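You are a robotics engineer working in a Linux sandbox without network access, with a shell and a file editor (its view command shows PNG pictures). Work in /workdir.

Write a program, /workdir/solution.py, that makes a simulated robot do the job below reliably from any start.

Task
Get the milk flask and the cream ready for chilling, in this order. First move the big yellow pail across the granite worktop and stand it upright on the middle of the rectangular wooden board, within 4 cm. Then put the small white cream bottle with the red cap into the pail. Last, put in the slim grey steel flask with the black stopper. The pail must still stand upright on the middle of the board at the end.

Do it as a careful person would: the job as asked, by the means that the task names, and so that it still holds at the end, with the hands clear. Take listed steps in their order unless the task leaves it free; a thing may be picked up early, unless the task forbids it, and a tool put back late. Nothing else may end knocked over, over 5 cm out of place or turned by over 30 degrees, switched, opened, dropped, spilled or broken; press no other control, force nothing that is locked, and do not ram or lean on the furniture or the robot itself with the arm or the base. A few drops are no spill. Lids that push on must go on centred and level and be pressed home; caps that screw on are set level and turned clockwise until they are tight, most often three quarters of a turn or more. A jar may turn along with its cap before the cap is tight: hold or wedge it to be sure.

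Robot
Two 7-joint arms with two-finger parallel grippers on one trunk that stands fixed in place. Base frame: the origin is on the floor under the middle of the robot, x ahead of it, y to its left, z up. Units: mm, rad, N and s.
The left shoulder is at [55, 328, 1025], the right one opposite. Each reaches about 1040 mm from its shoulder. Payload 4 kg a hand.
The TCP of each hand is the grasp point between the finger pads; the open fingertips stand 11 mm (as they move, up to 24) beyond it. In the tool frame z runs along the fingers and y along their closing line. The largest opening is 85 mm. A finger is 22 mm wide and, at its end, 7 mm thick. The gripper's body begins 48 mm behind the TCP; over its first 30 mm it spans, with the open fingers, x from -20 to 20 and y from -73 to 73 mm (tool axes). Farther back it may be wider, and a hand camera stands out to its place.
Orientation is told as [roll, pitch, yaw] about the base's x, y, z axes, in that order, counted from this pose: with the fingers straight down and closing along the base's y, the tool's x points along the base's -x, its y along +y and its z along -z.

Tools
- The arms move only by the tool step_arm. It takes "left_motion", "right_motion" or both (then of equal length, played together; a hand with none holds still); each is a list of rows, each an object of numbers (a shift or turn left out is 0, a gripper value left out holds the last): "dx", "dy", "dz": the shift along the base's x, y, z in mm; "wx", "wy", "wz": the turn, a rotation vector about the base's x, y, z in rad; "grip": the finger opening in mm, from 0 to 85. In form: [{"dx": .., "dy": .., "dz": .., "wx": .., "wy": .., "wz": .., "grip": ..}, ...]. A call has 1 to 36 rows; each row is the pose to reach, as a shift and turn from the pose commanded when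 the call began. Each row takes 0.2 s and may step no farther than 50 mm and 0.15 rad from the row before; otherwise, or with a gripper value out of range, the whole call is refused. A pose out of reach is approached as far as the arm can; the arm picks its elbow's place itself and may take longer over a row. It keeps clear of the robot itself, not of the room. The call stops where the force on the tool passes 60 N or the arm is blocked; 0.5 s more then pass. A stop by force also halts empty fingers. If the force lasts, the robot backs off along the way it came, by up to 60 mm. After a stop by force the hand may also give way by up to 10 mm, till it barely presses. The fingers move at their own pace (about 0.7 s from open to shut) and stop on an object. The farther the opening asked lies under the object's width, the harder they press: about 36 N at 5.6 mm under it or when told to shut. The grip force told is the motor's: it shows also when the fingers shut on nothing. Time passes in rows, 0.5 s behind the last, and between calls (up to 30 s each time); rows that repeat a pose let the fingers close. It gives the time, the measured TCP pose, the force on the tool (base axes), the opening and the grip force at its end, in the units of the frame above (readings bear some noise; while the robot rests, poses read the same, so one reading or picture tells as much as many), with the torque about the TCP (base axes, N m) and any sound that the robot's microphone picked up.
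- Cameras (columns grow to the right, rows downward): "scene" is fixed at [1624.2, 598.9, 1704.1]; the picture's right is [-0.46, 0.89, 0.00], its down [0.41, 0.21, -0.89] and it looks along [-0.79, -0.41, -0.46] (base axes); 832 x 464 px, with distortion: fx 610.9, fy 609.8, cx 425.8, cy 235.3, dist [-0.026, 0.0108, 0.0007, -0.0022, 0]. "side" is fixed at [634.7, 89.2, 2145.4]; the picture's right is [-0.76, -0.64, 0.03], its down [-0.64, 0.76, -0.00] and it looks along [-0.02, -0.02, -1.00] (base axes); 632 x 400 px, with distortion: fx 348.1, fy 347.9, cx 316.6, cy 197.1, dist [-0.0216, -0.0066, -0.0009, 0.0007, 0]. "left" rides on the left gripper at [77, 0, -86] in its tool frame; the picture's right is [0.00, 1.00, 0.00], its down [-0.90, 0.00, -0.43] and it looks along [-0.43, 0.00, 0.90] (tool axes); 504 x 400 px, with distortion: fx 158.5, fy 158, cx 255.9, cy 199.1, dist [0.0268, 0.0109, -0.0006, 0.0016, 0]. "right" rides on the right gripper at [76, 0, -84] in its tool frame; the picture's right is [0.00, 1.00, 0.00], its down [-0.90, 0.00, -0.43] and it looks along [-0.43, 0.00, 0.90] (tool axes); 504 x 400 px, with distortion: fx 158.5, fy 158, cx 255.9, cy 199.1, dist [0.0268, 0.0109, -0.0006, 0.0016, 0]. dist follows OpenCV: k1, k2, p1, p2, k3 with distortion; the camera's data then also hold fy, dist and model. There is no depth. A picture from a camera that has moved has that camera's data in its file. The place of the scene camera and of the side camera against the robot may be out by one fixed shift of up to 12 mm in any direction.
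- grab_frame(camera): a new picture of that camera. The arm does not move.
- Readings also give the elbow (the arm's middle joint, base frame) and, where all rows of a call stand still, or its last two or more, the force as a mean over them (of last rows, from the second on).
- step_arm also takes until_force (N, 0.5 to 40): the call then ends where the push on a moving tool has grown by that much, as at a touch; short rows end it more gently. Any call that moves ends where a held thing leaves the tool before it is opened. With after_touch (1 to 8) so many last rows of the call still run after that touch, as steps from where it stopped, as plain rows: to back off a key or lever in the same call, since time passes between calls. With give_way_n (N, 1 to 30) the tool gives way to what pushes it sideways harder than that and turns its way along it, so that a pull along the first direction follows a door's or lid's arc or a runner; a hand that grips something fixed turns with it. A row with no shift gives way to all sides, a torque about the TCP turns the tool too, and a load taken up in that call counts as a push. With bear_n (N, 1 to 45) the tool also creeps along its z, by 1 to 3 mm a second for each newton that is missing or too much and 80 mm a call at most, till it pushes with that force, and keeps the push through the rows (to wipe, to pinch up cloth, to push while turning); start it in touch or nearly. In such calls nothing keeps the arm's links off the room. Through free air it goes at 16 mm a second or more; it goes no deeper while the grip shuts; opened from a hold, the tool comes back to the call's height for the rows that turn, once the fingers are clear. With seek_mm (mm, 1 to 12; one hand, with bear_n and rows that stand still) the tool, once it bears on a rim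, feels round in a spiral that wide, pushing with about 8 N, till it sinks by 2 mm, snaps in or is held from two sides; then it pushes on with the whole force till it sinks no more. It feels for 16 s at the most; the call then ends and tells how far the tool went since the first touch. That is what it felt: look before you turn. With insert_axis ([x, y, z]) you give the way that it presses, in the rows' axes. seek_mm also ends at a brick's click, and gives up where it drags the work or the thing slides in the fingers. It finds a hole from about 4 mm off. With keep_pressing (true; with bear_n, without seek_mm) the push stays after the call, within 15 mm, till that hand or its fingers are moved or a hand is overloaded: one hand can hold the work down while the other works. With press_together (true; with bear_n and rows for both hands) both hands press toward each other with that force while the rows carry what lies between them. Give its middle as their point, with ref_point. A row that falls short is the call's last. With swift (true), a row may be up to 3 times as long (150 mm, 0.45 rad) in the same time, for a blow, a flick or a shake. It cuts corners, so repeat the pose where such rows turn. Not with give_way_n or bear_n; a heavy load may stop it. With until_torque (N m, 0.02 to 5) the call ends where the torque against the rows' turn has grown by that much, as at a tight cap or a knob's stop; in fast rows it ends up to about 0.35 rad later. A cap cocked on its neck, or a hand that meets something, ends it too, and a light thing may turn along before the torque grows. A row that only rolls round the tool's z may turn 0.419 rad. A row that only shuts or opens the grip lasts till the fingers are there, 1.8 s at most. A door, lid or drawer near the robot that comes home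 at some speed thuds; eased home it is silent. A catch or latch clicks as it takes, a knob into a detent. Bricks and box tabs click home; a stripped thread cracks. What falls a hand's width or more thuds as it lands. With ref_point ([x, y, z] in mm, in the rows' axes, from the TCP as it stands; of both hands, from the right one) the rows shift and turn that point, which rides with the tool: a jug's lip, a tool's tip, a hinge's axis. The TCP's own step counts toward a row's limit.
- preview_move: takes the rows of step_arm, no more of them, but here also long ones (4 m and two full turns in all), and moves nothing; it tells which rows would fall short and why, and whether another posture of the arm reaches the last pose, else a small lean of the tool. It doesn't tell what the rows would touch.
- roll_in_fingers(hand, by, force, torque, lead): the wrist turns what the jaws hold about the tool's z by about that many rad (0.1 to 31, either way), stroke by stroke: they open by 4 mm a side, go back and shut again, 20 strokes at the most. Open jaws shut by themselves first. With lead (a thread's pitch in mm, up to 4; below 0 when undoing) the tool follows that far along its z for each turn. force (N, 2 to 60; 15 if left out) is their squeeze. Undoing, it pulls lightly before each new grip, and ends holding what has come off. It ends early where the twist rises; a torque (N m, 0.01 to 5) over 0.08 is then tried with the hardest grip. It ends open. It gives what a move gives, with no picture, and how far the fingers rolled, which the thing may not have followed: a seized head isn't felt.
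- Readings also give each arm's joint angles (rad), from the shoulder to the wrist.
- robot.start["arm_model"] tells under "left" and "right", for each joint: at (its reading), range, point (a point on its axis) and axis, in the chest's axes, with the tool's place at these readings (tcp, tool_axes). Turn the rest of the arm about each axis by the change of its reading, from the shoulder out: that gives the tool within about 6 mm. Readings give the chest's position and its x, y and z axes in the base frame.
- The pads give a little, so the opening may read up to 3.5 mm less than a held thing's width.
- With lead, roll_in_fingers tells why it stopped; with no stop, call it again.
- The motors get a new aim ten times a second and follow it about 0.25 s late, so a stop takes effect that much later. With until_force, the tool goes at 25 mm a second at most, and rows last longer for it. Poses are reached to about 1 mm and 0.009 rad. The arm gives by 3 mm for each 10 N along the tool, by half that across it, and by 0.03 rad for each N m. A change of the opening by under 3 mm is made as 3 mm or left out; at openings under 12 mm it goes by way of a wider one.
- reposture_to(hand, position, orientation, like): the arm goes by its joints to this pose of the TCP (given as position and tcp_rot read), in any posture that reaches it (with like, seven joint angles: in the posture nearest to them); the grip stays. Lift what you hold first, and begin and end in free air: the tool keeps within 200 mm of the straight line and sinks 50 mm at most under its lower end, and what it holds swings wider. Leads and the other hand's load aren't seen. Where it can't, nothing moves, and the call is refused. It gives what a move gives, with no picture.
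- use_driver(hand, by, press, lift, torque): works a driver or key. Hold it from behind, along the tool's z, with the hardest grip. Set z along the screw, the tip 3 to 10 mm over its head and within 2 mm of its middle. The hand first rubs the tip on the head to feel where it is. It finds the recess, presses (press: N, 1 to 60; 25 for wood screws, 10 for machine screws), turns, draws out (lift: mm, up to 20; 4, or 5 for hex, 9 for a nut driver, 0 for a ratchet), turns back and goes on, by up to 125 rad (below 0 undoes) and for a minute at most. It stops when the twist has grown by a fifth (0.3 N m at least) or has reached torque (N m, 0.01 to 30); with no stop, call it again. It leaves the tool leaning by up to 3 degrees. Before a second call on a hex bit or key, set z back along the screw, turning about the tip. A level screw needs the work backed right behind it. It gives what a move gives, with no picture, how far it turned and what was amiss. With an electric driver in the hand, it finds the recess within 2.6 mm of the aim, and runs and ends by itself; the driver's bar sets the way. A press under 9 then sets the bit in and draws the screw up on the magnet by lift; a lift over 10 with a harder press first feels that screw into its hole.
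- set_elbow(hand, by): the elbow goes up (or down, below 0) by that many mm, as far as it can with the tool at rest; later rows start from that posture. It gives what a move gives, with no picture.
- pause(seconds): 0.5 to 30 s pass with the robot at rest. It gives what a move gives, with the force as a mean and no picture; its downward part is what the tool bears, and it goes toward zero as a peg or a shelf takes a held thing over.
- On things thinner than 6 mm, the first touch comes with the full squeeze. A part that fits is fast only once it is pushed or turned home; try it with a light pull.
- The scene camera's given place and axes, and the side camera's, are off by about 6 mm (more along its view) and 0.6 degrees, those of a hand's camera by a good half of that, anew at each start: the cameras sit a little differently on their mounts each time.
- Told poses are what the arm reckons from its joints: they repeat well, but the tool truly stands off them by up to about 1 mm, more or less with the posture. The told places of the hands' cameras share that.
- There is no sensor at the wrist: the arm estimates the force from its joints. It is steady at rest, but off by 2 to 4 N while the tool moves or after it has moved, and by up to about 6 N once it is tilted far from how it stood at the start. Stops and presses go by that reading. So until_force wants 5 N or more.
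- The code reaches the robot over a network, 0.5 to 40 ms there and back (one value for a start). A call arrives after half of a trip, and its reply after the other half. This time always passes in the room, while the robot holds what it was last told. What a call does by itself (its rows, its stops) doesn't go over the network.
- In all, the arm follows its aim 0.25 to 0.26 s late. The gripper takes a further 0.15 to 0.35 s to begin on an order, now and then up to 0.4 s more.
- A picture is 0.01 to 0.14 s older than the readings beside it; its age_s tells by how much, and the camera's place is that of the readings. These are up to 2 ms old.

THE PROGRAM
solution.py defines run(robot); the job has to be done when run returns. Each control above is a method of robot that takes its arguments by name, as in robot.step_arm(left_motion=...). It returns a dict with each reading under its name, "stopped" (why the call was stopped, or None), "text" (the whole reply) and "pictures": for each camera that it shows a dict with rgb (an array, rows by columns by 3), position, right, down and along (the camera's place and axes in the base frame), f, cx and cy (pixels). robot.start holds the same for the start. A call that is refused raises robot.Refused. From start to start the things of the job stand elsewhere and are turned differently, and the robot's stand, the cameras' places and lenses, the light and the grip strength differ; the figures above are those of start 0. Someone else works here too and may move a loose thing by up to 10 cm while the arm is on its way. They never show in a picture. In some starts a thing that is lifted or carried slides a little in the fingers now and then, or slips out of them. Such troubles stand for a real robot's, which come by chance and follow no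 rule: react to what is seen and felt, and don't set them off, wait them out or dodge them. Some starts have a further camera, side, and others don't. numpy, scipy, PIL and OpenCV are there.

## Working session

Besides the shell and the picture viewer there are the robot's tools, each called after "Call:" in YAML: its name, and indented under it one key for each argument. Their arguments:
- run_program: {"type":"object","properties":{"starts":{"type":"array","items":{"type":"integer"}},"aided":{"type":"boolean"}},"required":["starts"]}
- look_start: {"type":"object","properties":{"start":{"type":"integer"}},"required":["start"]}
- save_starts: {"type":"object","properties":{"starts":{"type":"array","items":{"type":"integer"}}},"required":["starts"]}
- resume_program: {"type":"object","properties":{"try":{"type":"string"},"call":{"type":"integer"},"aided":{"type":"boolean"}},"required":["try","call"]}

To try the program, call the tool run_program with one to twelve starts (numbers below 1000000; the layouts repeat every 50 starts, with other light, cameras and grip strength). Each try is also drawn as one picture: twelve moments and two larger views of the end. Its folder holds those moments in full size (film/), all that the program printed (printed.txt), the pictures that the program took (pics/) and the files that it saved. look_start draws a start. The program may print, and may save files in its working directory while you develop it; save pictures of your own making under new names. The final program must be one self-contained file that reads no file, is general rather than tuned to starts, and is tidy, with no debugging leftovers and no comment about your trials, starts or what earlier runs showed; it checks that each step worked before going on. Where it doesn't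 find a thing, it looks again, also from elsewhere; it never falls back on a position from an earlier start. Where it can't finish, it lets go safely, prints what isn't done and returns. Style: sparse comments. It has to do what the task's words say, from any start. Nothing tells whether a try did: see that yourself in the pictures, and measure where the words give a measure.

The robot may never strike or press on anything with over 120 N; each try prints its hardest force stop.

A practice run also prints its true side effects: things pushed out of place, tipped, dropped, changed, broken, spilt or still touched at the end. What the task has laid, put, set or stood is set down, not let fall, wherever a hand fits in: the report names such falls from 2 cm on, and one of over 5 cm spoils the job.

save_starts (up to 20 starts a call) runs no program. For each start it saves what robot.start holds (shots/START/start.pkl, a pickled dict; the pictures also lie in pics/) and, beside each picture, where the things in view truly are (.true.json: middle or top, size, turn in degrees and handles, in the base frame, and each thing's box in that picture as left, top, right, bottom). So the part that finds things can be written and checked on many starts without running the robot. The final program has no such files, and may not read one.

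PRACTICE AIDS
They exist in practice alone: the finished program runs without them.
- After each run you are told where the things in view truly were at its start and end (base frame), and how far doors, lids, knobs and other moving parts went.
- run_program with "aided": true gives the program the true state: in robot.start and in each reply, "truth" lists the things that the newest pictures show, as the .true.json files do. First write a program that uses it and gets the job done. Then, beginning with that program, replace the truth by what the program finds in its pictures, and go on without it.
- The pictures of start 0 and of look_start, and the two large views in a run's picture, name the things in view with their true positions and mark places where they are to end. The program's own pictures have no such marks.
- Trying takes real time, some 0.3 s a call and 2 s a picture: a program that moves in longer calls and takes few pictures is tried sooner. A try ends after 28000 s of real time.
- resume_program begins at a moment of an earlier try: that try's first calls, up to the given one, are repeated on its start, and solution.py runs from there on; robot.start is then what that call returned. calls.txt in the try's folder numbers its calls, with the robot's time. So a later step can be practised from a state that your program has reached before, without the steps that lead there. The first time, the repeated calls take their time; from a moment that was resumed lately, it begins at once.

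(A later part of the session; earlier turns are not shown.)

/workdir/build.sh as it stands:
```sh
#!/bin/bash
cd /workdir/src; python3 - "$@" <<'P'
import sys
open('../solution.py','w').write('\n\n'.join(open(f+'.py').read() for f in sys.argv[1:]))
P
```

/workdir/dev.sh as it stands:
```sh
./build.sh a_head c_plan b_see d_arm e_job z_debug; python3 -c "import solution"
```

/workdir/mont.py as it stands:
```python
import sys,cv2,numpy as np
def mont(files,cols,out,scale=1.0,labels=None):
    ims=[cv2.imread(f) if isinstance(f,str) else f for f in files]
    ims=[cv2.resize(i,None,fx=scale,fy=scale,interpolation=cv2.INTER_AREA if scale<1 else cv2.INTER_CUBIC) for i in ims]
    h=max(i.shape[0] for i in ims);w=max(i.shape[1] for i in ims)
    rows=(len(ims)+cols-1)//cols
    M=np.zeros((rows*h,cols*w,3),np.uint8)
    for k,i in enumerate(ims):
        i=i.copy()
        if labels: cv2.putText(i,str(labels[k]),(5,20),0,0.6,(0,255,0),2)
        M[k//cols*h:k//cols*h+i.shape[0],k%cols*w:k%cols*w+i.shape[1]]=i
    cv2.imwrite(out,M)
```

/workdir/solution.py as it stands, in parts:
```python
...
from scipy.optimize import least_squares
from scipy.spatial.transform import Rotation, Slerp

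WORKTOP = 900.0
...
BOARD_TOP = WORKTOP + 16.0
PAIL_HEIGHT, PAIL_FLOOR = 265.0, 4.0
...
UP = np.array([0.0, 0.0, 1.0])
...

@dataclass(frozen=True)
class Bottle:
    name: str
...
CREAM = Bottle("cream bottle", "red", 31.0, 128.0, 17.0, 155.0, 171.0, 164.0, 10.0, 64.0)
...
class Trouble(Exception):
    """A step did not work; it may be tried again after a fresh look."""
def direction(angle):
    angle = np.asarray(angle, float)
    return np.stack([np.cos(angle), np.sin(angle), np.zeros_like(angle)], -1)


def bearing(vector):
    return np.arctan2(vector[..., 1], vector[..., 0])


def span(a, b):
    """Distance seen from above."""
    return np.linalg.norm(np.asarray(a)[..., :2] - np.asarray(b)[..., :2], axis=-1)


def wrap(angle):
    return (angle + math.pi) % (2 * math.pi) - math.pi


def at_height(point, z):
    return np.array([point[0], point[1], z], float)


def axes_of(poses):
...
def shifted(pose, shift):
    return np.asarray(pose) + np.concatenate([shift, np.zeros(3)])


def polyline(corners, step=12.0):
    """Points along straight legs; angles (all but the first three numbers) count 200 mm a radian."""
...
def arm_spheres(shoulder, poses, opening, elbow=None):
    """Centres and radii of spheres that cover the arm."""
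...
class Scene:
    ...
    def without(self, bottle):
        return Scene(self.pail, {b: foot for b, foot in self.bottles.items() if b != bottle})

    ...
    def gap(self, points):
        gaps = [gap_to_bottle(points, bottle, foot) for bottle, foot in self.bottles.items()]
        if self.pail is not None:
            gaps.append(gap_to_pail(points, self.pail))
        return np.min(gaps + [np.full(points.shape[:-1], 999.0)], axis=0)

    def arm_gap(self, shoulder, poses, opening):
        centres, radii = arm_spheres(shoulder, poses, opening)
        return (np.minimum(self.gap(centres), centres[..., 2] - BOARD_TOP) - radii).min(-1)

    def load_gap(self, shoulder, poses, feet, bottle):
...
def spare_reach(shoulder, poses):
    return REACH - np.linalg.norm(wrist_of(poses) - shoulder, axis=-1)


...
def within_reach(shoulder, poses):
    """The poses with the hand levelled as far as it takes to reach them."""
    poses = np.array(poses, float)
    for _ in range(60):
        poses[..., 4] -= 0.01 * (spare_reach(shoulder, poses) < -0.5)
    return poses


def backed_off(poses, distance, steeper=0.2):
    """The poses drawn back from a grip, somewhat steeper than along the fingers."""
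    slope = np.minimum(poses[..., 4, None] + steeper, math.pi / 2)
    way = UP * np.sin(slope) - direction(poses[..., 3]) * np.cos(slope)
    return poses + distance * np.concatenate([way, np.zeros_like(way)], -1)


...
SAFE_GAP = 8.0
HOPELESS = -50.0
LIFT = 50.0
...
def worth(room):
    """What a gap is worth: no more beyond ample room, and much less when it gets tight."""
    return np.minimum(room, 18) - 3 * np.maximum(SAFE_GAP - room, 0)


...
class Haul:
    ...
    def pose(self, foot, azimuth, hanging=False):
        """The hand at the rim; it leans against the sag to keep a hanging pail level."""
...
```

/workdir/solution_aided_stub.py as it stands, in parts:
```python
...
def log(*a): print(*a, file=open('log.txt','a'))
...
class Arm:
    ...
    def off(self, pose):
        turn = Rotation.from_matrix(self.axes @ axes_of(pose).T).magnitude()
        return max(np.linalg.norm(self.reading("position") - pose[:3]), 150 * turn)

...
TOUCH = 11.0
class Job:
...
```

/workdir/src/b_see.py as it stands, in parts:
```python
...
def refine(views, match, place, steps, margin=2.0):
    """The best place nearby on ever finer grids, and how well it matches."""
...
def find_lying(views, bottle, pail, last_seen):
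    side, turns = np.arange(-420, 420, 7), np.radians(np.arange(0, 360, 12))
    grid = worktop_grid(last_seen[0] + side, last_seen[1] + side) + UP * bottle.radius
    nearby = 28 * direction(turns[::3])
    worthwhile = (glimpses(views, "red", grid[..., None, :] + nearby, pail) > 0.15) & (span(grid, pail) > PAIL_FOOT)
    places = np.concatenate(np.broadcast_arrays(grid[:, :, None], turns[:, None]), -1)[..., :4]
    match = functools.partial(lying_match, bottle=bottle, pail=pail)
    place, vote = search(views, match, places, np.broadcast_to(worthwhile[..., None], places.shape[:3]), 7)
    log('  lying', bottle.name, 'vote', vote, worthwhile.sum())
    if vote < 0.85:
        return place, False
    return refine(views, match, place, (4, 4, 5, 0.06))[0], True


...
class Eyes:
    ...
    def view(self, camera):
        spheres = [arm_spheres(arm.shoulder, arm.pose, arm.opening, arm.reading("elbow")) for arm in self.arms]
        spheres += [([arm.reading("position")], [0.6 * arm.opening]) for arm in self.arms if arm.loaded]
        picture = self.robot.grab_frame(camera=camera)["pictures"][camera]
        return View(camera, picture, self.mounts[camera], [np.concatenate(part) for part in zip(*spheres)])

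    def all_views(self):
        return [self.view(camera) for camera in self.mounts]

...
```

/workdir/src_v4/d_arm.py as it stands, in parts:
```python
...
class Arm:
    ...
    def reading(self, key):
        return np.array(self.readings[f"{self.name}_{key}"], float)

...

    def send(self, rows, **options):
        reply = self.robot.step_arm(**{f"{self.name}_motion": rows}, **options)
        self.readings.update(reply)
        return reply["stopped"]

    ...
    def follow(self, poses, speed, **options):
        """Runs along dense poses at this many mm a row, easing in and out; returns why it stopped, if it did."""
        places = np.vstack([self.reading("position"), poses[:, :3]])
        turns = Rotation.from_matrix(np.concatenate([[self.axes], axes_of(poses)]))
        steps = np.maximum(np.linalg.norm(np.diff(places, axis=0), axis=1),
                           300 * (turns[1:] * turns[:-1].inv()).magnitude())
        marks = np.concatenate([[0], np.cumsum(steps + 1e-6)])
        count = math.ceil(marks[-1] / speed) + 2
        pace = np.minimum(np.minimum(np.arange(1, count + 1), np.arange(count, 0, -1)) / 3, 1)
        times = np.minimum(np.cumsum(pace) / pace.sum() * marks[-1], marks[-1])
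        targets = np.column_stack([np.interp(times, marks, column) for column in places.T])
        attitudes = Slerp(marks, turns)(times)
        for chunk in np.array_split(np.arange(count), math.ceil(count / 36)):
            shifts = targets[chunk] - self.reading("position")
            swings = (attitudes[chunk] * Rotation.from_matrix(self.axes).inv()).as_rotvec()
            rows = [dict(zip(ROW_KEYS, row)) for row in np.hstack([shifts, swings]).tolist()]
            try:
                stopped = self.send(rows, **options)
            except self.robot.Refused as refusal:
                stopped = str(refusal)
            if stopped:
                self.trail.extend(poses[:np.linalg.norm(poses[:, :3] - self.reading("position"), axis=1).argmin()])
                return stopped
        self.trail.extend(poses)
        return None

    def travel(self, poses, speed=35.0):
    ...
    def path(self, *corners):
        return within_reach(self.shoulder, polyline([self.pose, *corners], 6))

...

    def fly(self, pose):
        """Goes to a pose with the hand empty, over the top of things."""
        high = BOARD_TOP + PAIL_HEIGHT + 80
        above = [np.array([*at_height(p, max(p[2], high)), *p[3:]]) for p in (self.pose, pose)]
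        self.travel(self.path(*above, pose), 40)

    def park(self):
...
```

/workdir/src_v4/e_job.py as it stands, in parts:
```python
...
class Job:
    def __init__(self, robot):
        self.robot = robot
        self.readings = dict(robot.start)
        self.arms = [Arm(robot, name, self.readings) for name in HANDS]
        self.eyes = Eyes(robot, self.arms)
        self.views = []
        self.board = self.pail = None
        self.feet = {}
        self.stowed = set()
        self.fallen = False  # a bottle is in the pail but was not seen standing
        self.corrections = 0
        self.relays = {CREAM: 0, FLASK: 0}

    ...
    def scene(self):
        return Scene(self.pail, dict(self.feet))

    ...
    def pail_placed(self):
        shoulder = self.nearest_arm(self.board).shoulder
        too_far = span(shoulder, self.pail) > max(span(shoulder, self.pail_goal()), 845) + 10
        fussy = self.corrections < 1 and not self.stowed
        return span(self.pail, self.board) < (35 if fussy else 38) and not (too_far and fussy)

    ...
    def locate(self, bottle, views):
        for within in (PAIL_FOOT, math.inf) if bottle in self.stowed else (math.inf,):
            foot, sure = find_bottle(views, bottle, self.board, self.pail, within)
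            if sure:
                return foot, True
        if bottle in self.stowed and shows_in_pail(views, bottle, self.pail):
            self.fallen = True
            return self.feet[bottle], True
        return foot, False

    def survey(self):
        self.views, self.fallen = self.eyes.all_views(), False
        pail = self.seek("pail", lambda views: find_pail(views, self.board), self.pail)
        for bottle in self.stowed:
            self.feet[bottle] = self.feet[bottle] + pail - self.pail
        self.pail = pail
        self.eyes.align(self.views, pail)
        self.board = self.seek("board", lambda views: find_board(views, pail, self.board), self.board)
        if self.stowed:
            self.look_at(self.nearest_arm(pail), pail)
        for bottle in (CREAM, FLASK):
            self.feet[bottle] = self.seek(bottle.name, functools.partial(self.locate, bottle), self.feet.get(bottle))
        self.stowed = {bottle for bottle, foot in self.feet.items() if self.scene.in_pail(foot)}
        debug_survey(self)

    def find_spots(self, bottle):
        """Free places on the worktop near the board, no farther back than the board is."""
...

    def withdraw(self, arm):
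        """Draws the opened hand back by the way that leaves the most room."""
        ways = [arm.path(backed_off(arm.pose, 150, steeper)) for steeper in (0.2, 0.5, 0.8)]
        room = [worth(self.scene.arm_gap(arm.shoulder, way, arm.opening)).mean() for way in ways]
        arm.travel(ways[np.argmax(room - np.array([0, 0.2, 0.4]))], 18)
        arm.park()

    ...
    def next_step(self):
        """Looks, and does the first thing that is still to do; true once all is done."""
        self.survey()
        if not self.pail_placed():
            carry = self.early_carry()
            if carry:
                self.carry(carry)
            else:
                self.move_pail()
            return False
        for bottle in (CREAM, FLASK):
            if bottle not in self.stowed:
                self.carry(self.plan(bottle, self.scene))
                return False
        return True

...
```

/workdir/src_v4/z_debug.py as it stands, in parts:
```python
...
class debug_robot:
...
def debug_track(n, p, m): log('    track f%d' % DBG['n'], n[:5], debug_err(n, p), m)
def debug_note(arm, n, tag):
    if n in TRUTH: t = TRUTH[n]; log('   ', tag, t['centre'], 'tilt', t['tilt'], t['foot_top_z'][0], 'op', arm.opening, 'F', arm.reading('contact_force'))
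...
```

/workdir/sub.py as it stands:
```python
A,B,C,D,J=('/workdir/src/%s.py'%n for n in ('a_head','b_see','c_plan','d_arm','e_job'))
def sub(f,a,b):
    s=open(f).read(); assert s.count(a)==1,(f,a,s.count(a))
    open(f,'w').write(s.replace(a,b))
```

```bash
cd /workdir; cat > x.py <<'E'
from sub import *
sub(C,'''    def arm_gap(self, shoulder, poses, opening):
        centres, radii = arm_spheres(shoulder, poses, opening)
        return (np.minimum(self.gap(centres), centres[..., 2] - BOARD_TOP) - radii).min(-1)
''','''    def arm_gap(self, shoulder, poses, opening, floor=BOARD_TOP):
        centres, radii = arm_spheres(shoulder, poses, opening)
        return (np.minimum(self.gap(centres), centres[..., 2] - floor) - radii).min(-1)
''')
sub(C,'''@dataclass
class Haul:''','''BODY_LEAD = 7.0


def body_grips(points, heading, pitch, roll):
    poses = np.column_stack([points, heading, pitch, wrap(roll)])
    poses[:, :3] -= BODY_LEAD * axes_of(poses)[..., 2]
    return poses


def rescue_moves(shoulder, bottle, place, spots, scene, count=8000):
    """Grips on a lying bottle, poses at which to let go of it again, and their merits; all drawn at random.

    Where the grip allows it the bottle ends standing; else it is laid in the open with its cap toward the arm.
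    """
    def across(points, cap, heading, pitch):
        roll = np.arctan2(np.sin(heading - cap), np.sin(pitch) * np.cos(heading - cap))
        return body_grips(points, heading, pitch, roll + math.pi * flipped)

    def room(poses, floor):
        merit, able = np.full(len(poses), -math.inf), spare_reach(shoulder, poses) > 3
        gaps = [scene.arm_gap(shoulder, backed_off(poses[able], back, 0), 85, floor) for back in (0, 50, 120)]
        merit[able] = worth(np.min(gaps, 0))
        return merit

    draw = np.random.default_rng(0)
    skew, goal_skew = draw.uniform(-0.9, 0.9, (2, count))
    pitch, goal_pitch = draw.uniform(0.9, 1.55, (2, count))
    along, flipped = bottle.height * draw.uniform(-0.25, 0.13, (count, 1)), draw.random(count) < 0.3
    heading = bearing(place[:3] - shoulder) + skew
    upright_pitch = -np.arcsin(np.cos(pitch) * np.cos(heading - place[3]))
    grips = across(place[:3] + along * direction(place[3]), place[3], heading, pitch)
    merit = room(grips, place[2] - bottle.radius) - 1000 * (np.abs(upright_pitch) > 0.6)
    kept = draw.choice(np.flatnonzero(merit >= merit.max() - 10), count)
    grips, merit, along, flipped, upright_pitch = (a[kept] for a in (grips, merit, along, flipped, upright_pitch))

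    spot = draw.choice(spots, count)
    site, toward = spot[:, :3], bearing(shoulder - spot[:, :3])
    heading = wrap(toward + math.pi + goal_skew)
    merit += 0.3 * np.minimum(spot[:, 3], 80) - 0.02 * span(site, place) - 0.02 * span(site, shoulder)
    standing = body_grips(site + UP * (bottle.height / 2 + along), heading, upright_pitch, 0 * heading)
    stand = (room(standing, WORKTOP + 35) + worth(scene.gap(site + UP * 100) / 3 - 15) + 20
             + 30 * np.minimum(upright_pitch, 0.4) - 1000 * (flipped | (upright_pitch < 0.08)))

    cosine = -np.sin(upright_pitch) / np.cos(goal_pitch)
    cap = heading + draw.choice([-1, 1], count) * np.arccos(np.clip(cosine, -1, 1))
    lying = across(site + UP * bottle.radius + along * direction(cap), cap, heading, goal_pitch)
    ends = site + 0.35 * bottle.height * np.array([[[-1]], [[1]]]) * direction(cap)
    lay = (room(lying, WORKTOP) + worth(scene.gap(ends + UP * 100).min(0) / 4 - 10) + 12 * np.cos(cap - toward)
           - KDTree(spots[:, :3]).query(ends)[0].max(0) - 2 * np.abs(lying[:, 5]) - 1000 * (np.abs(cosine) > 1))
    goals = np.where((stand > lay)[:, None], standing, lying)
    return grips, goals, merit + np.maximum(stand, lay) - 2 * np.abs(goals[:, 5] - grips[:, 5])


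def plan_rescues(arms, bottle, place, spots, scene):
    """Pairs of an arm and its way from gripping a lying bottle to letting go of it, the best first."""
    core = place[:3] + (bottle.height / 2 - bottle.radius) * np.linspace(-1, 1, 5)[:, None] * direction(place[3])
    options = []
    for arm in arms if len(spots) else ():
        grips, goals, merits = rescue_moves(arm.shoulder, bottle, place, spots, scene)
        for i, part in itertools.product(np.argsort(-merits)[:min(25, (merits > -30).sum())], (0, 0.5, 1)):
            grip, goal = grips[i], goals[i]
            over = at_height(goal, max(grip[2], goal[2]) + LIFT)
            lifted = shifted(grip, UP * (over[2] - grip[2]))
            corners = [grip, lifted, shifted(lifted, part * (over - lifted[:3])), [*over, *goal[3:]], goal]
            corners.insert(3, np.add(corners[2], corners[3]) / 2)  # so that the roll does not take a short cut
            way = within_reach(arm.shoulder, polyline(corners, 6))
            load = way[:, None, :3] + (core - grip[:3]) @ axes_of(grip) @ np.swapaxes(axes_of(way), 1, 2)
            gaps = np.array([scene.gap(load).min(1) - bottle.radius, scene.arm_gap(arm.shoulder, way, 70, WORKTOP)])
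            options.append((merits[i] - 0.1 * np.maximum(SAFE_GAP - gaps, 0).sum(), arm, way))
    log('  rescue merits', np.round(sorted(o[0] for o in options)[::-1][:6]))
    return [option[1:] for option in sorted(options, key=lambda option: -option[0]) if option[0] > HOPELESS]


@dataclass
class Haul:''')
sub(A,'from scipy.spatial.transform','from scipy.spatial import KDTree\nfrom scipy.spatial.transform')
sub(D,'''            shifts = targets[chunk] - self.reading("position")
            swings = (attitudes[chunk] * Rotation.from_matrix(self.axes).inv()).as_rotvec()
            rows = [dict(zip(ROW_KEYS, row)) for row in np.hstack([shifts, swings]).tolist()]
            try:
                stopped = self.send(rows, **options)
''','''            try:
                stopped = self.send(self.rows(targets[chunk], attitudes[chunk]), **options)
''')
sub(D,'''    def send(self, rows''','''    def rows(self, places, attitudes):
        swings = (attitudes * Rotation.from_matrix(self.axes).inv()).as_rotvec()
        return [dict(zip(ROW_KEYS, row)) for row in np.hstack([places - self.reading("position"), swings]).tolist()]

    def can_follow(self, poses):
        poses = poses[np.linspace(0, len(poses) - 1, 36).astype(int)]
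        rows = self.rows(poses[:, :3], Rotation.from_matrix(axes_of(poses)))
        with contextlib.suppress(self.robot.Refused):
            return "fall short" not in self.robot.preview_move(**{f"{self.name}_motion": rows})["text"]
        return False

    def send(self, rows''')
sub(D,'''    def fly(self, pose):
        """Goes to a pose with the hand empty, over the top of things."""
        high = BOARD_TOP + PAIL_HEIGHT + 80
        above = [np.array([*at_height(p, max(p[2], high)), *p[3:]]) for p in (self.pose, pose)]
        self.travel(self.path(*above, pose), 40)
''','''    def flight(self, pose):
        """The way of the empty hand to a pose, over the top of things."""
        high = BOARD_TOP + PAIL_HEIGHT + 80
        return self.path(*[np.array([*at_height(p, max(p[2], high)), *p[3:]]) for p in (self.pose, pose)], pose)

    def fly(self, pose):
        self.travel(self.flight(pose), 40)
''')
sub(J,'''        self.stowed = set()
''','''        self.lying = {}
        self.stowed = set()
''')
sub(J,'''            return self.feet[bottle], True
        return foot, False
''','''            return self.feet[bottle], True
        if bottle in self.feet and len(views) > len(self.eyes.mounts):
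            place, sure = find_lying(views, bottle, self.pail, self.feet[bottle])
            if sure:
                self.lying[bottle] = place
                return at_height(place, WORKTOP), True
        return foot, False
''')
sub(J,"self.views, self.fallen = self.eyes.all_views(), False","self.views, self.lying, self.fallen = self.eyes.all_views(), {}, False")
sub(J,'''    def withdraw(self, arm):''','''    def rescue(self, bottle, place):
        """Stands up a bottle that has fallen over, or first lays it where that can be done."""
        spots, match = self.find_spots(bottle), functools.partial(lying_match, bottle=bottle, pail=self.pail)
        for arm, way in plan_rescues(self.arms, bottle, place, spots, self.scene.without(bottle)):
            ready = backed_off(way[0], 100, 0)
            if arm.can_follow(np.vstack([arm.flight(ready), way])):
                break
            log('    preview refused', way[0], way[-1])
        else:
            raise Trouble(f"there is no way to pick up the fallen {bottle.name}")
        log('rescue', arm.name, place, 'grip', way[0, :3], np.degrees(way[0, 3:]), 'goal', way[-1, :3], np.degrees(way[-1, 3:]))
        arm.grip(85)
        arm.fly(ready)
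        seen, merit = refine([self.eyes.view(arm.name)], match, place, (5, 5, 0, 0.05))
        debug_track(bottle.name, place[:3], merit); debug_track(bottle.name, seen[:3], merit); log('    angles', np.degrees([place[3], seen[3]]), TRUTH and TRUTH[bottle.name]['yaw'])
        if merit < 0.3 or span(seen, place) > 14:
            raise Trouble(f"the {bottle.name} has moved")
        way[:, :3] += np.linspace(seen - place, 0, len(way))[:, :3]
        arm.follow(arm.path(way[0]), 12, until_force=TOUCH)
        if arm.off(way[0]) > 10:
            raise Trouble(f"the fingers did not get round the {bottle.name}")
        arm.grip(0)
        if abs(arm.opening - 2 * bottle.radius + 1) > 6:
            raise Trouble(f"the fingers missed the {bottle.name}")
        arm.travel(way[:-5], 15)
        debug_note(arm, bottle.name, 'over')
        arm.follow(arm.path(shifted(way[-1], -12 * UP)), 4, until_force=TOUCH)
        log('  down', self.readings['stopped'], arm.pose[:3] - way[-1, :3], arm.reading('joint angles'))
        arm.grip(85)
        self.feet[bottle] = at_height(way[-1], WORKTOP)
        arm.follow(arm.path(backed_off(arm.pose, 30, 0)), 12)
        self.withdraw(arm)

    def withdraw(self, arm):''')
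sub(J,'''        self.survey()
        if not self.pail_placed():''','''        self.survey()
        if self.lying:
            self.rescue(*self.lying.popitem())
            return False
        if not self.pail_placed():''')
sub(B,'''    return refine(views, match, place, (4, 4, 5, 0.06))[0], True
''','''    level, raised = (refine(views, match, place + [0, 0, rise, 0], (4, 4, rise / 6, 0.06)) for rise in (0, 24))
    log('  lying', level, raised)
    return (raised if raised[1] > level[1] + 0.03 else level)[0], True
''')
E
python3 x.py; cat > inj_resume.py <<'E'

# dev: resume with parked arms; the cream's last place comes from the truth
def run(robot):
    robot.start['pictures'].update({c: robot.grab_frame(camera=c)['pictures'][c] for c in ('scene', 'side')})
    job = Job(debug_robot(robot))
    for arm in job.arms: arm.post = arm.pose; arm.unfold = lambda: iter(())
    job.feet[CREAM] = at_height(TRUTH['cream bottle']['centre'], 900) + [-40, 60, 0]
    job.run()
E
./dev.sh; cat inj_resume.py >> solution.py
```

```text
(no output)
```

Call:
resume_program:
  try: "024_start249"
  call: 112
  aided: true

```text
start 249: the program ran to its end; ended at 681 s after 265 calls; force stops 0; side effects: pressed on hood with the arm or base; picture: runs/027_start249/film.png
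truly, at the start (base frame, mm): bucket middle [622.0, 209.0, 1032.0], turned -147.0 degrees; wooden board middle [836.0, -30.0, 908.0], turned -127.0 degrees; cream bottle middle [679.0, -343.0, 984.0], turned 50.0 degrees; pail top [622.0, 209.0, 904.0], turned -147.0 degrees; steel flask middle [811.0, -526.0, 1017.0], turned 37.0 degrees; bucket handle middle [549.0, 320.0, 1138.0], turned to 93.0 degrees (shut 93.0, open -93.0); lid middle [679.0, -343.0, 1063.0], turned 50.0 degrees; black scarf middle [265.0, 570.0, 946.0], its own corners [[273.0, 752.0, 903.0], [142.0, 597.0, 846.0], [262.0, 449.0, 851.0], [431.0, 535.0, 906.0]], 46% lying open; oven timer knob middle [484.0, -391.0, 792.0], turned to 0.0 degrees (shut 0.0, open 240.0); oven temperature knob middle [379.0, -474.0, 792.0], turned to 0.0 degrees (shut 0.0, open 255.0); linen cloth middle [387.0, 681.0, 915.0], its own corners [[302.0, 1058.0, 901.0], [45.0, 771.0, 901.0], [425.0, 290.0, 901.0], [713.0, 530.0, 905.0]], 73% lying open; spectacles middle [372.0, 777.0, 982.0], turned -167.0 degrees; oven function knob middle [272.0, -560.0, 792.0], turned to 0.0 degrees (shut 0.0, open 120.0); bombilla straw middle [712.0, 519.0, 990.0], turned 61.0 degrees; steel mate cup middle [719.0, 539.0, 945.0], turned -141.0 degrees
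truly, at the end (base frame, mm): bucket middle [838.0, -33.0, 1048.0], turned 178.0 degrees; wooden board middle [836.0, -30.0, 908.0], turned -127.0 degrees; cream bottle middle [730.0, -440.0, 931.0], turned 22.0 degrees; pail top [838.0, -33.0, 920.0], turned 178.0 degrees; steel flask middle [811.0, -526.0, 1017.0], turned 37.0 degrees; steel flask stopper middle [811.0, -526.0, 1127.0], turned 37.0 degrees
truly, parts that move: bucket handle turns from 93 (shut) to -93 (open) degrees: 93 at the start, 93 to 93 on the way, 93 at the end; oven timer knob turns from 0 (shut) to 240 (open) degrees: 0 at the start, 0 to 0 on the way, 0 at the end; oven temperature knob turns from 0 (shut) to 255 (open) degrees: 0 at the start, 0 to 0 on the way, 0 at the end; oven function knob turns from 0 (shut) to 120 (open) degrees: 0 at the start, 0 to 0 on the way, 0 at the end; kettle switch turns from 0 (shut) to 14 (open) degrees: 0 at the start, 0 to 0 on the way, 0 at the end; kettle lid turns from 0 (shut) to 82 (open) degrees: -0 at the start, -0 to -0 on the way, -0 at the end
Looking again: the right hand did not get there (stopped in row 13 (right hand): the arm was blocked (forearm on something outside); the commanded pose is now the measured one).
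Looking again: the right hand did not get there (stopped in row 10 (right hand): the arm was blocked (forearm on something outside); the commanded pose is now the measured one).
Looking again: the right hand did not get there (stopped in row 16 (right hand): the arm was blocked (forearm on something outside); the commanded pose is now the measured one).
Looking again: the right hand did not get there (stopped in row 16 (right hand): the arm was blocked; the commanded pose is now the measured one).
Looking again: the right hand did not get there (stopped in row 11 (right hand): the arm was blocked (forearm on something outside); the commanded pose is now the measured one).
Looking again: the right hand did not get there (stopped in row 18 (right hand): the arm was blocked; the commanded pose is now the measured one).
Looking again: the right hand did not get there (stopped in row 16 (right hand): the arm was blocked; the commanded pose is now the measured one).
Looking again: the right hand did not get there (stopped in row 12 (right hand): the arm was blocked; the commanded pose is now the measured one).
Not done: the cream bottle is not in the pail; the steel flask is not in the pail.
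```

```bash
cd /workdir; grep -v "vote" runs/027_start249/log.txt | cut -c1-200 | head -24
```

```text
cams ['scene']
  lying (array([ 725.5, -439.3,  931. ,    5.2]), np.float64(0.638168488311812)) (array([ 720.8, -438.1,  938.9,    5.2]), np.float64(0.6278665024646785))
SURVEY f7 t205 off 7 bucke [837. -29.] e[-1.  4.] woode [834. -23.] e[-2.  7.] cream [ 725. -439.] e[-5.  1.] TILT90 steel [ 807. -521.] e[-4.  5.]
  rescue merits [45. 45. 45. 45. 45. 45.]
rescue right [ 725.5 -439.3  931.     5.2] grip [ 707.3 -403.8  937.9] [ 38.8  81.5 103. ] goal [ 685.4 -256.1  937.9] [ -7.8  81.5 103. ]
    stopped: stopped in row 13 (right hand): the arm was blocked (forearm on something outside); the co
TROUBLE the right hand did not get there (stopped in row 13 (right hand): the arm was blocked (forearm on something outside); the commanded pose is now the measured one) 237.9
  lying (array([ 726.5, -439.5,  931. ,    5.1]), np.float64(0.6501478813883655)) (array([ 722.5, -439.3,  937.8,    5.2]), np.float64(0.621135605135497))
SURVEY f19 t271 off 6 bucke [834. -28.] e[-4.  5.] woode [834. -22.] e[-2.  8.] cream [ 726. -439.] e[-4.  1.] TILT90 steel [ 807. -522.] e[-4.  4.]
  rescue merits [48. 48. 48. 47. 46. 46.]
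rescue right [ 726.5 -439.5  931.     5.1] grip [ 731.6 -455.6  937.6] [ 40.8  70.8 105. ] goal [ 704.6 -267.6 1002.3] [38.8  5.2  0. ]
    stopped: stopped in row 10 (right hand): the arm was blocked (forearm on something outside); the co
TROUBLE the right hand did not get there (stopped in row 10 (right hand): the arm was blocked (forearm on something outside); the commanded pose is now the measured one) 302.8
    stopped: stopped in row 3 (right hand): the force on the tool changed by as much as was asked; the 
  lying (array([ 727.2, -439.1,  931. ,    5.1]), np.float64(0.7353430605145302)) (array([ 723.3, -439.6,  939. ,    5.2]), np.float64(0.7163462557863051))
SURVEY f30 t331 off 3 bucke [835. -24.] e[-3.  9.] woode [836. -21.] e[-0.  9.] cream [ 727. -439.] e[-3.  1.] TILT90 steel [ 810. -522.] e[-1.  4.]
  rescue merits [51. 51. 51. 49. 49. 48.]
rescue right [ 727.2 -439.1  931.     5.1] grip [ 727.2 -441.   938. ] [ 23.   83.6 -91.8] goal [ 709.6 -270.9  937.9] [-33.   79.9 -91.1]
    stopped: stopped in row 16 (right hand): the arm was blocked (forearm on something outside); the co
TROUBLE the right hand did not get there (stopped in row 16 (right hand): the arm was blocked (forearm on something outside); the commanded pose is now the measured one) 360.9
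  lying (array([ 726.3, -439.1,  931. ,    5.2]), np.float64(0.658742538637499)) (array([ 722.1, -438.8,  937.9,    5.2]), np.float64(0.6346503831499108))
SURVEY f41 t394 off 6 bucke [834. -29.] e[-4.  4.] woode [834. -23.] e[-2.  7.] cream [ 726. -439.] e[-4.  1.] TILT90 steel [ 807. -521.] e[-4.  5.]
  rescue merits [54. 54. 54. 52. 52. 51.]
rescue right [ 726.3 -439.1  931.     5.2] grip [ 709.1 -406.4  937.8] [ 42.1  76.9 -73.6] goal [ 719.3 -259.5  937.9] [-39.1  79.8 -68.6]
```

View /workdir/runs/027_start249/film.png

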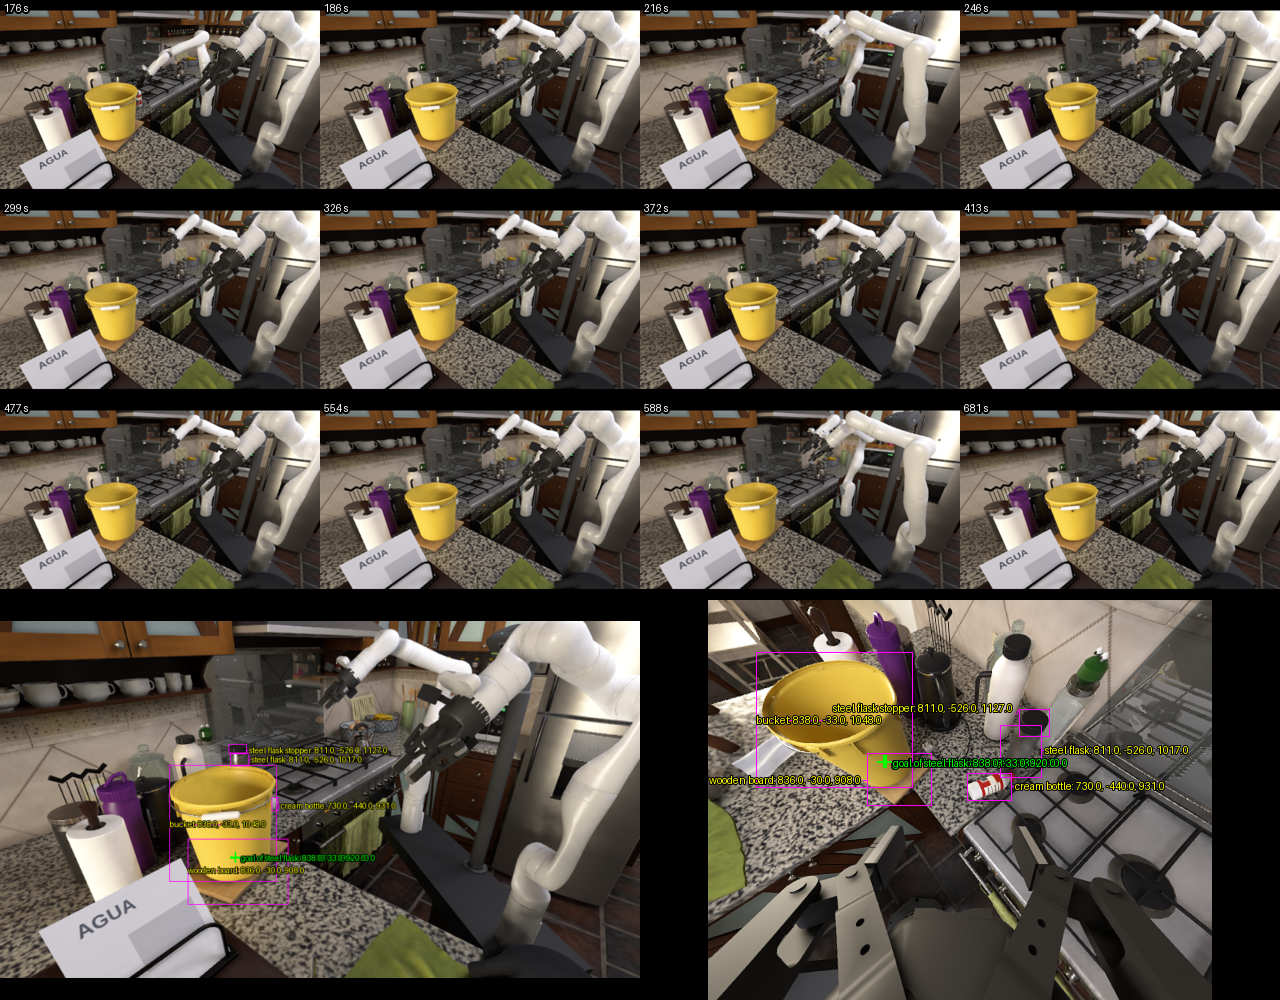

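```bash
cd /workdir; cat data.py; cat > x.py <<'E'
import data,numpy as np,cv2,os
from mont import mont
np.set_printoptions(suppress=True,precision=0,linewidth=200)
ims=[];lab=[]
for s in sorted(map(int,os.listdir('shots'))):
    st,T=data.load(s)
    k=[T[n]['centre'] for n in ('oven timer knob','oven function knob') if n in T]
    if len(k)==2:
        d=np.subtract(k[0],k[1]); print(s,k[0][:2],round(np.degrees(np.arctan2(d[1],d[0]))),end='; ')
    if s<50: ims.append(st['pictures']['scene']['rgb'][:200,:,::-1]); lab.append(s)
mont(ims[:30],3,'v/a.png',0.5,lab)
E
python3 x.py
```

```text
import json,pickle,glob,os,numpy as np
np.set_printoptions(suppress=True,precision=2,linewidth=200)
def starts(): return sorted(int(x) for x in os.listdir('/workdir/shots'))
def load(s):
    st=pickle.load(open(f'/workdir/shots/{s}/start.pkl','rb'))
    T={}
    for f in glob.glob(f'/workdir/shots/{s}/pics/*.true.json'):
        for t in json.load(open(f))['things']: T[t['name']]=t
    return st,T
import cv2
def proj(p,X):
    d=np.asarray(X,float)-p['position']
    z=d@p['along']; x=d@p['right']/z; y=d@p['down']/z
    k1,k2,p1,p2,k3=p['dist']; r2=x*x+y*y; g=1+k1*r2+k2*r2*r2+k3*r2**3
    return np.stack([p['f']*(x*g+2*p1*x*y+p2*(r2+2*x*x))+p['cx'],p['fy']*(y*g+p1*(r2+2*y*y)+2*p2*x*y)+p['cy']],-1)
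def rect(p,c,hw,z0,z1,k=2):
    d=np.array(c[:2])-p['position'][:2]; d/=np.linalg.norm(d); u=np.array([d[1],-d[0],0])
    a,z=np.meshgrid(np.arange(-hw,hw,1/k),np.arange(z1,z0,-1/k))
    X=np.array([c[0],c[1],0])+a[...,None]*u+z[...,None]*np.array([0,0,1.])
    uv=proj(p,X).astype(np.float32)
    im=cv2.remap(p['rgb'][...,::-1].copy(),uv[...,0],uv[...,1],cv2.INTER_CUBIC)
    for zz in range(900,z1,20):
        y=int((z1-zz)*k); cv2.line(im,(0,y),(8,y),(0,255,0)); cv2.putText(im,str(zz-900),(10,y+4),0,0.35,(0,255,0))
    for a in range(-hw//10*10,hw,10):
        x=int((a+hw)*k); cv2.line(im,(x,0),(x,12 if a%50==0 else 6),(0,255,0)); cv2.line(im,(x,im.shape[0]-(12 if a%50==0 else 6)),(x,im.shape[0]),(0,255,0))
    return im
0 [478.0, -331.0] 40; 1 [469.0, -292.0] 44; 2 [595.0, -267.0] 51; 3 [625.0, -215.0] 52; 4 [603.0, -292.0] 47; 5 [571.0, -225.0] 49; 6 [632.0, -249.0] 51; 7 [515.0, -294.0] 46; 8 [517.0, -314.0] 41; 9 [532.0, -354.0] 39; 10 [586.0, -221.0] 49; 11 [572.0, -336.0] 45; 12 [570.0, -280.0] 50; 13 [514.0, -412.0] 39; 14 [516.0, -342.0] 42; 15 [532.0, -349.0] 42; 16 [535.0, -277.0] 41; 17 [476.0, -379.0] 39; 19 [580.0, -330.0] 49; 20 [543.0, -265.0] 49; 22 [536.0, -372.0] 43; 23 [558.0, -293.0] 50; 24 [555.0, -296.0] 47; 25 [553.0, -284.0] 46; 26 [578.0, -349.0] 44; 27 [532.0, -370.0] 42; 28 [479.0, -319.0] 43; 29 [505.0, -318.0] 43; 30 [528.0, -327.0] 45; 31 [560.0, -316.0] 45; 32 [577.0, -284.0] 52; 33 [595.0, -304.0] 51; 34 [563.0, -264.0] 46; 35 [610.0, -319.0] 44; 36 [548.0, -276.0] 47; 37 [523.0, -256.0] 43; 38 [526.0, -393.0] 41; 39 [577.0, -211.0] 51; 41 [575.0, -277.0] 44; 42 [568.0, -330.0] 41; 43 [608.0, -235.0] 52; 44 [484.0, -319.0] 42; 45 [548.0, -274.0] 51; 46 [558.0, -328.0] 41; 47 [573.0, -371.0] 39; 48 [546.0, -366.0] 42; 49 [484.0, -391.0] 39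; 50 [478.0, -331.0] 40; 51 [469.0, -292.0] 44; 52 [595.0, -267.0] 51; 53 [625.0, -215.0] 52; 54 [603.0, -292.0] 47; 55 [571.0, -225.0] 49; 85 [610.0, -319.0] 44; 93 [608.0, -235.0] 52; 97 [573.0, -371.0] 39; 1000 [478.0, -331.0] 40; 1001 [469.0, -292.0] 44; 1002 [595.0, -267.0] 51; 1003 [625.0, -215.0] 52; 50004 [603.0, -292.0] 47; 50005 [571.0, -225.0] 49; 777706 [632.0, -249.0] 51; 777707 [515.0, -294.0] 46; 999908 [517.0, -314.0] 41; 
```

View /workdir/v/a.png

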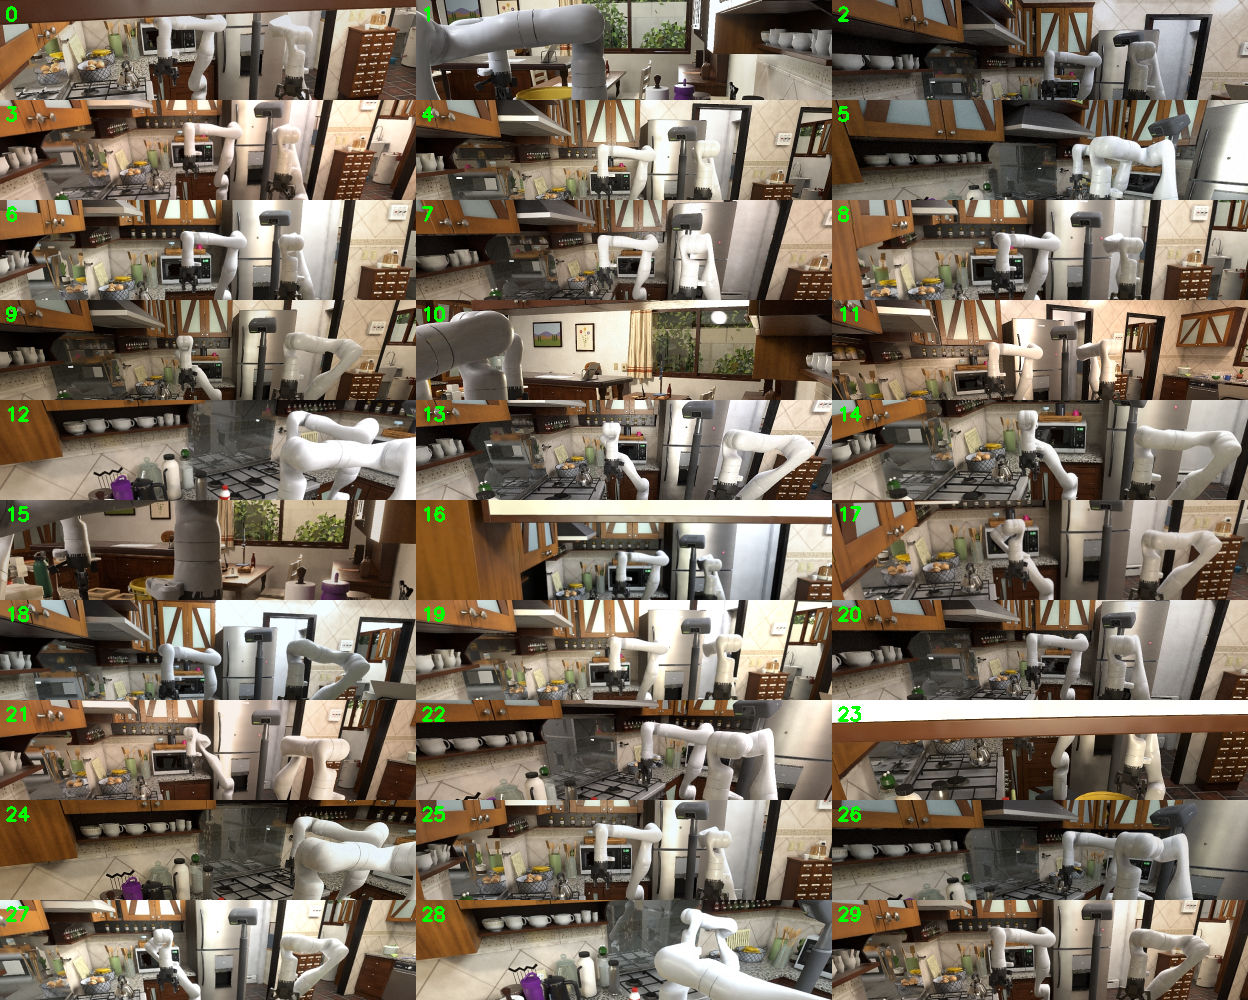

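```bash
cd /workdir; cat > x.py <<'E'
import data,numpy as np,cv2,os
from mont import mont
ims=[]
for s,x0 in ((4,100),(5,280),(11,0),(26,250)):
    st,T=data.load(s); im=cv2.resize(st['pictures']['scene']['rgb'][:130,x0:x0+300,::-1],None,fx=2,fy=2,interpolation=cv2.INTER_CUBIC)
    ims.append((255*(im/255)**.7).astype(np.uint8))
mont(ims,2,'v/a.png',1)
E
python3 x.py
```

```text
(no output)
```

View /workdir/v/a.png

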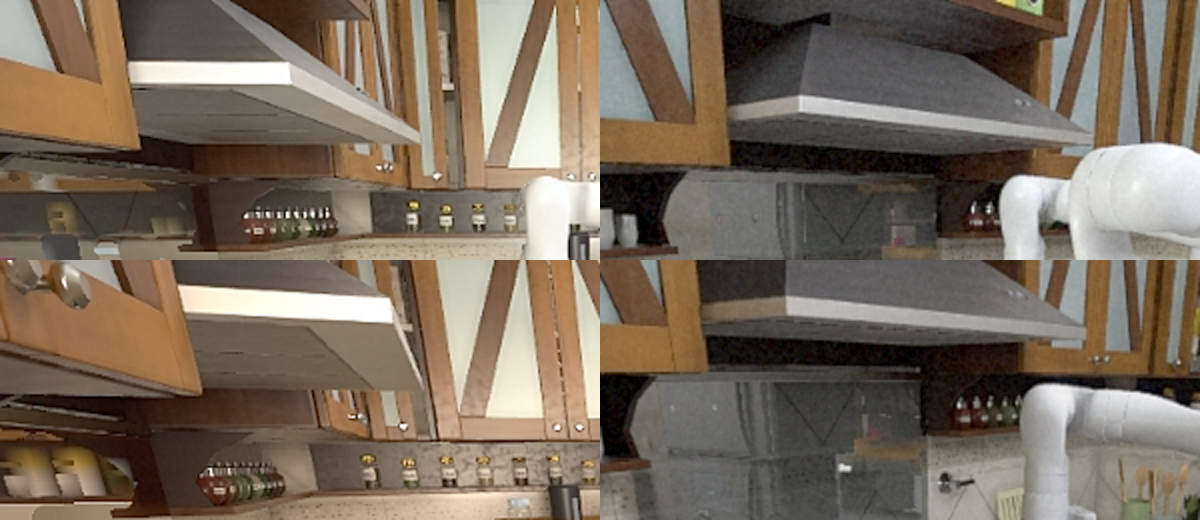

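```bash
cd /workdir; cat > room.py <<'E'
import data,numpy as np,cv2
def frame_of(s):
    st,T=data.load(s%50)
    if 'oven timer knob' not in T or 'oven function knob' not in T: return None
    a,b=(np.array(T[n]['centre']) for n in ('oven timer knob','oven function knob'))
    u=(a-b)/np.linalg.norm(a-b); return a*[1,1,0], np.column_stack([u,np.cross([0,0,1],u),[0,0,1]])
if __name__=='__main__':
  for name,px in (('near',[(290,85),(199,114),(393,63),(186,55)]),('far',[(419,144),(491,146),(425,130),(486,82)]),('cab',[(140,150),(130,167),(201,132),(108,114)])):
    M=[];B=[]
    for (s,x0),(x,y) in zip(((4,100),(5,280),(11,0),(26,250)),px):
        p=data.load(s)[0]['pictures']['scene']; o,R=frame_of(s)
        q=cv2.undistortPoints(np.array([[[x/2+x0-.25,y/2-.25]]]),np.array([[p['f'],0,p['cx']],[0,p['fy'],p['cy']],[0,0,1]]),np.array(p['dist']))[0,0]
        d=q[0]*np.array(p['right'])+q[1]*np.array(p['down'])+p['along']; d=d@R/np.linalg.norm(d); c=(p['position']-o)@R
        N=np.eye(3)-np.outer(d,d); M.append(N);B.append(N@c)
    X,res,*_=np.linalg.lstsq(np.vstack(M),np.hstack(B),rcond=None); print(name,X,np.sqrt(res/4))
    print('  base:',[(s,(frame_of(s)[0]+frame_of(s)[1]@X).round().tolist()) for s in (49,17,1,0,28,44,37)])
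E
python3 room.py
```

```text
near [ 105.68 -145.82 1559.67] [7.86]
  base: [(49, [658.0, -439.0, 1560.0]), (17, [650.0, -426.0, 1560.0]), (1, [646.0, -324.0, 1560.0]), (0, [653.0, -375.0, 1560.0]), (28, [656.0, -354.0, 1560.0]), (44, [660.0, -357.0, 1560.0]), (37, [700.0, -289.0, 1560.0])]
far [-806.73 -144.76 1556.81] [10.45]
  base: [(49, [-57.0, -1007.0, 1557.0]), (17, [-60.0, -999.0, 1557.0]), (1, [-11.0, -956.0, 1557.0]), (0, [-46.0, -961.0, 1557.0]), (28, [-13.0, -974.0, 1557.0]), (44, [-18.0, -967.0, 1557.0]), (37, [36.0, -915.0, 1557.0])]
cab [ 123.01 -316.9  1486.57] [6.04]
  base: [(49, [778.0, -562.0, 1487.0]), (17, [771.0, -548.0, 1487.0]), (1, [778.0, -435.0, 1487.0]), (0, [776.0, -494.0, 1487.0]), (28, [785.0, -467.0, 1487.0]), (44, [788.0, -472.0, 1487.0]), (37, [830.0, -402.0, 1487.0])]
```

```bash
cd /workdir; cat t_plan.py plan_all.sh; nproc
```

```text
import sys,time
from data import *
exec(open('src/a_head.py').read()); exec(open('src/c_plan.py').read())
np.set_printoptions(precision=0)
class A:
    def __init__(s,n,y): s.name=n; s.shoulder=np.array([60.,y,1025])
arms=[A('L',330),A('R',-330)]
def free(T):
    if 'oven temperature knob' not in T: return np.zeros((0,4))
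    k=T['oven temperature knob']; v=np.array(k['axis']); u=np.array([-v[1],v[0],0]); o=at_height(k['pivot'],WORKTOP)
    a,b=[x.ravel() for x in np.meshgrid(np.arange(260,620,8),np.arange(-50,330,8))]
    f=np.min([a-255,np.where(a<490,b+50,np.hypot(a-490,b+50)),np.hypot(a-600,b-105)-28,np.hypot(np.maximum(470-a,0),np.maximum(100-b,0)),330-b],0)
    P=o+a[:,None]*u+b[:,None]*v
    B=T['wooden board']; y=np.radians(B['yaw']); d=P-B['centre']
    f=np.minimum(f,np.hypot(np.maximum(abs(d@direction(y))-B['size'][0]/2,0),np.maximum(abs(d@direction(y+np.pi/2))-B['size'][1]/2,0)))
    return np.column_stack([P,f])
def show(c,scene):
    P,room=carry_route(c,scene)
    return ('' if scene.in_pail(c.goal) else 'relay ')+f'{c.bottle.name[:2]} {c.arm.name} p{np.degrees(c.pitch):.0f} s{np.degrees(c.grip_skew):.0f} m{c.merit:.0f} r{room-4:.0f} T{np.degrees(c.pitch-P[:,4].min()):.0f}'+(f' d{c.goal[2]-920:.0f}' if c.goal[2]>920 else '')
if __name__=='__main__':
  for s in ([int(x) for x in sys.argv[1:]] or range(50)):
    t0=time.time(); st,T=load(s%50); out=[]
    pail=at_height(T['bucket']['centre'],900); board=at_height(T['wooden board']['centre'],916)
    feet={b:at_height(T[b.name]['centre'],900) for b in (CREAM,FLASK)}
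    if s>=50 and len(free(T)):
        rng=np.random.default_rng(s); b=(CREAM,FLASK)[s//50%2]; F=free(T); o=feet[FLASK if b==CREAM else CREAM]
        F=F[(F[:,3]>b.radius)&(span(F,feet[b])<100)&(span(F,feet[b])>40)&(span(F,o)>80)]
        if len(F): feet[b]=F[rng.integers(len(F)),:3]
    sh=min((a.shoulder for a in arms),key=lambda x:span(x,board))
    goal=board-np.clip(span(sh,board)-832,0,28)*direction(bearing(board-sh))
    try:
        for b in (CREAM,FLASK):
          for _ in range(3):
            later=Scene(goal,dict(feet)); now=Scene(pail,dict(feet))
            if span(feet[b],goal)<300 and max(grip_options(a.shoulder,b,feet[b],Scene(goal,{}))[1].max() for a in arms)<20:
                c=plan_bottle(arms,b,FLASK if b==CREAM else None,lambda:free(T),now,later)
                if later.in_pail(c.goal): break
                out.append('EARLY '+show(c,now)); feet[c.bottle]=c.goal
        h=plan_haul(arms,pail,np.radians(T['bucket']['yaw']-90),goal,feet)
        out.append(f'H{h.arm.name} p{np.degrees(h.pitch):.0f} t{np.degrees(h.goal_azimuth-h.azimuth):.0f}')
        for b in (CREAM,FLASK):
          for _ in range(4):
            sc=Scene(goal,dict(feet))
            c=plan_bottle(arms,b,FLASK if b==CREAM else None,lambda:free(T),sc,sc)
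            out.append(show(c,sc)); feet[c.bottle]=c.goal
            if sc.in_pail(c.goal): feet[b]=at_height(c.goal,920); break
          else: out.append('NO END')
    except Trouble as t: out.append('NO '+str(t))
    print(s,f'{span(sh,goal):.0f}','|'.join(out),f'{time.time()-t0:.0f}s',flush=True)
python3 t_plan.py $(seq 0 2 $1) > /tmp/p1 & python3 t_plan.py $(seq 1 2 $1) > /tmp/p2; wait; cat /tmp/p1 /tmp/p2 | sort -n > /tmp/p; python3 - <<'P'
import re
for l in open('/tmp/p'):
    m=[int(x) for x in re.findall(r' m(-?\d+)',l)]; r=[int(x) for x in re.findall(r' r(-?\d+)',l)]; t=[int(x) for x in re.findall(r' T(-?\d+)',l)]
    if 'NO' in l or min(m)<7 or min(r)<6 or max(t)>20 or (int(l.split()[0])<50 and ('EARLY' in l or re.search('relay st.*cr ',l))): print(l,end='')
P
2
```

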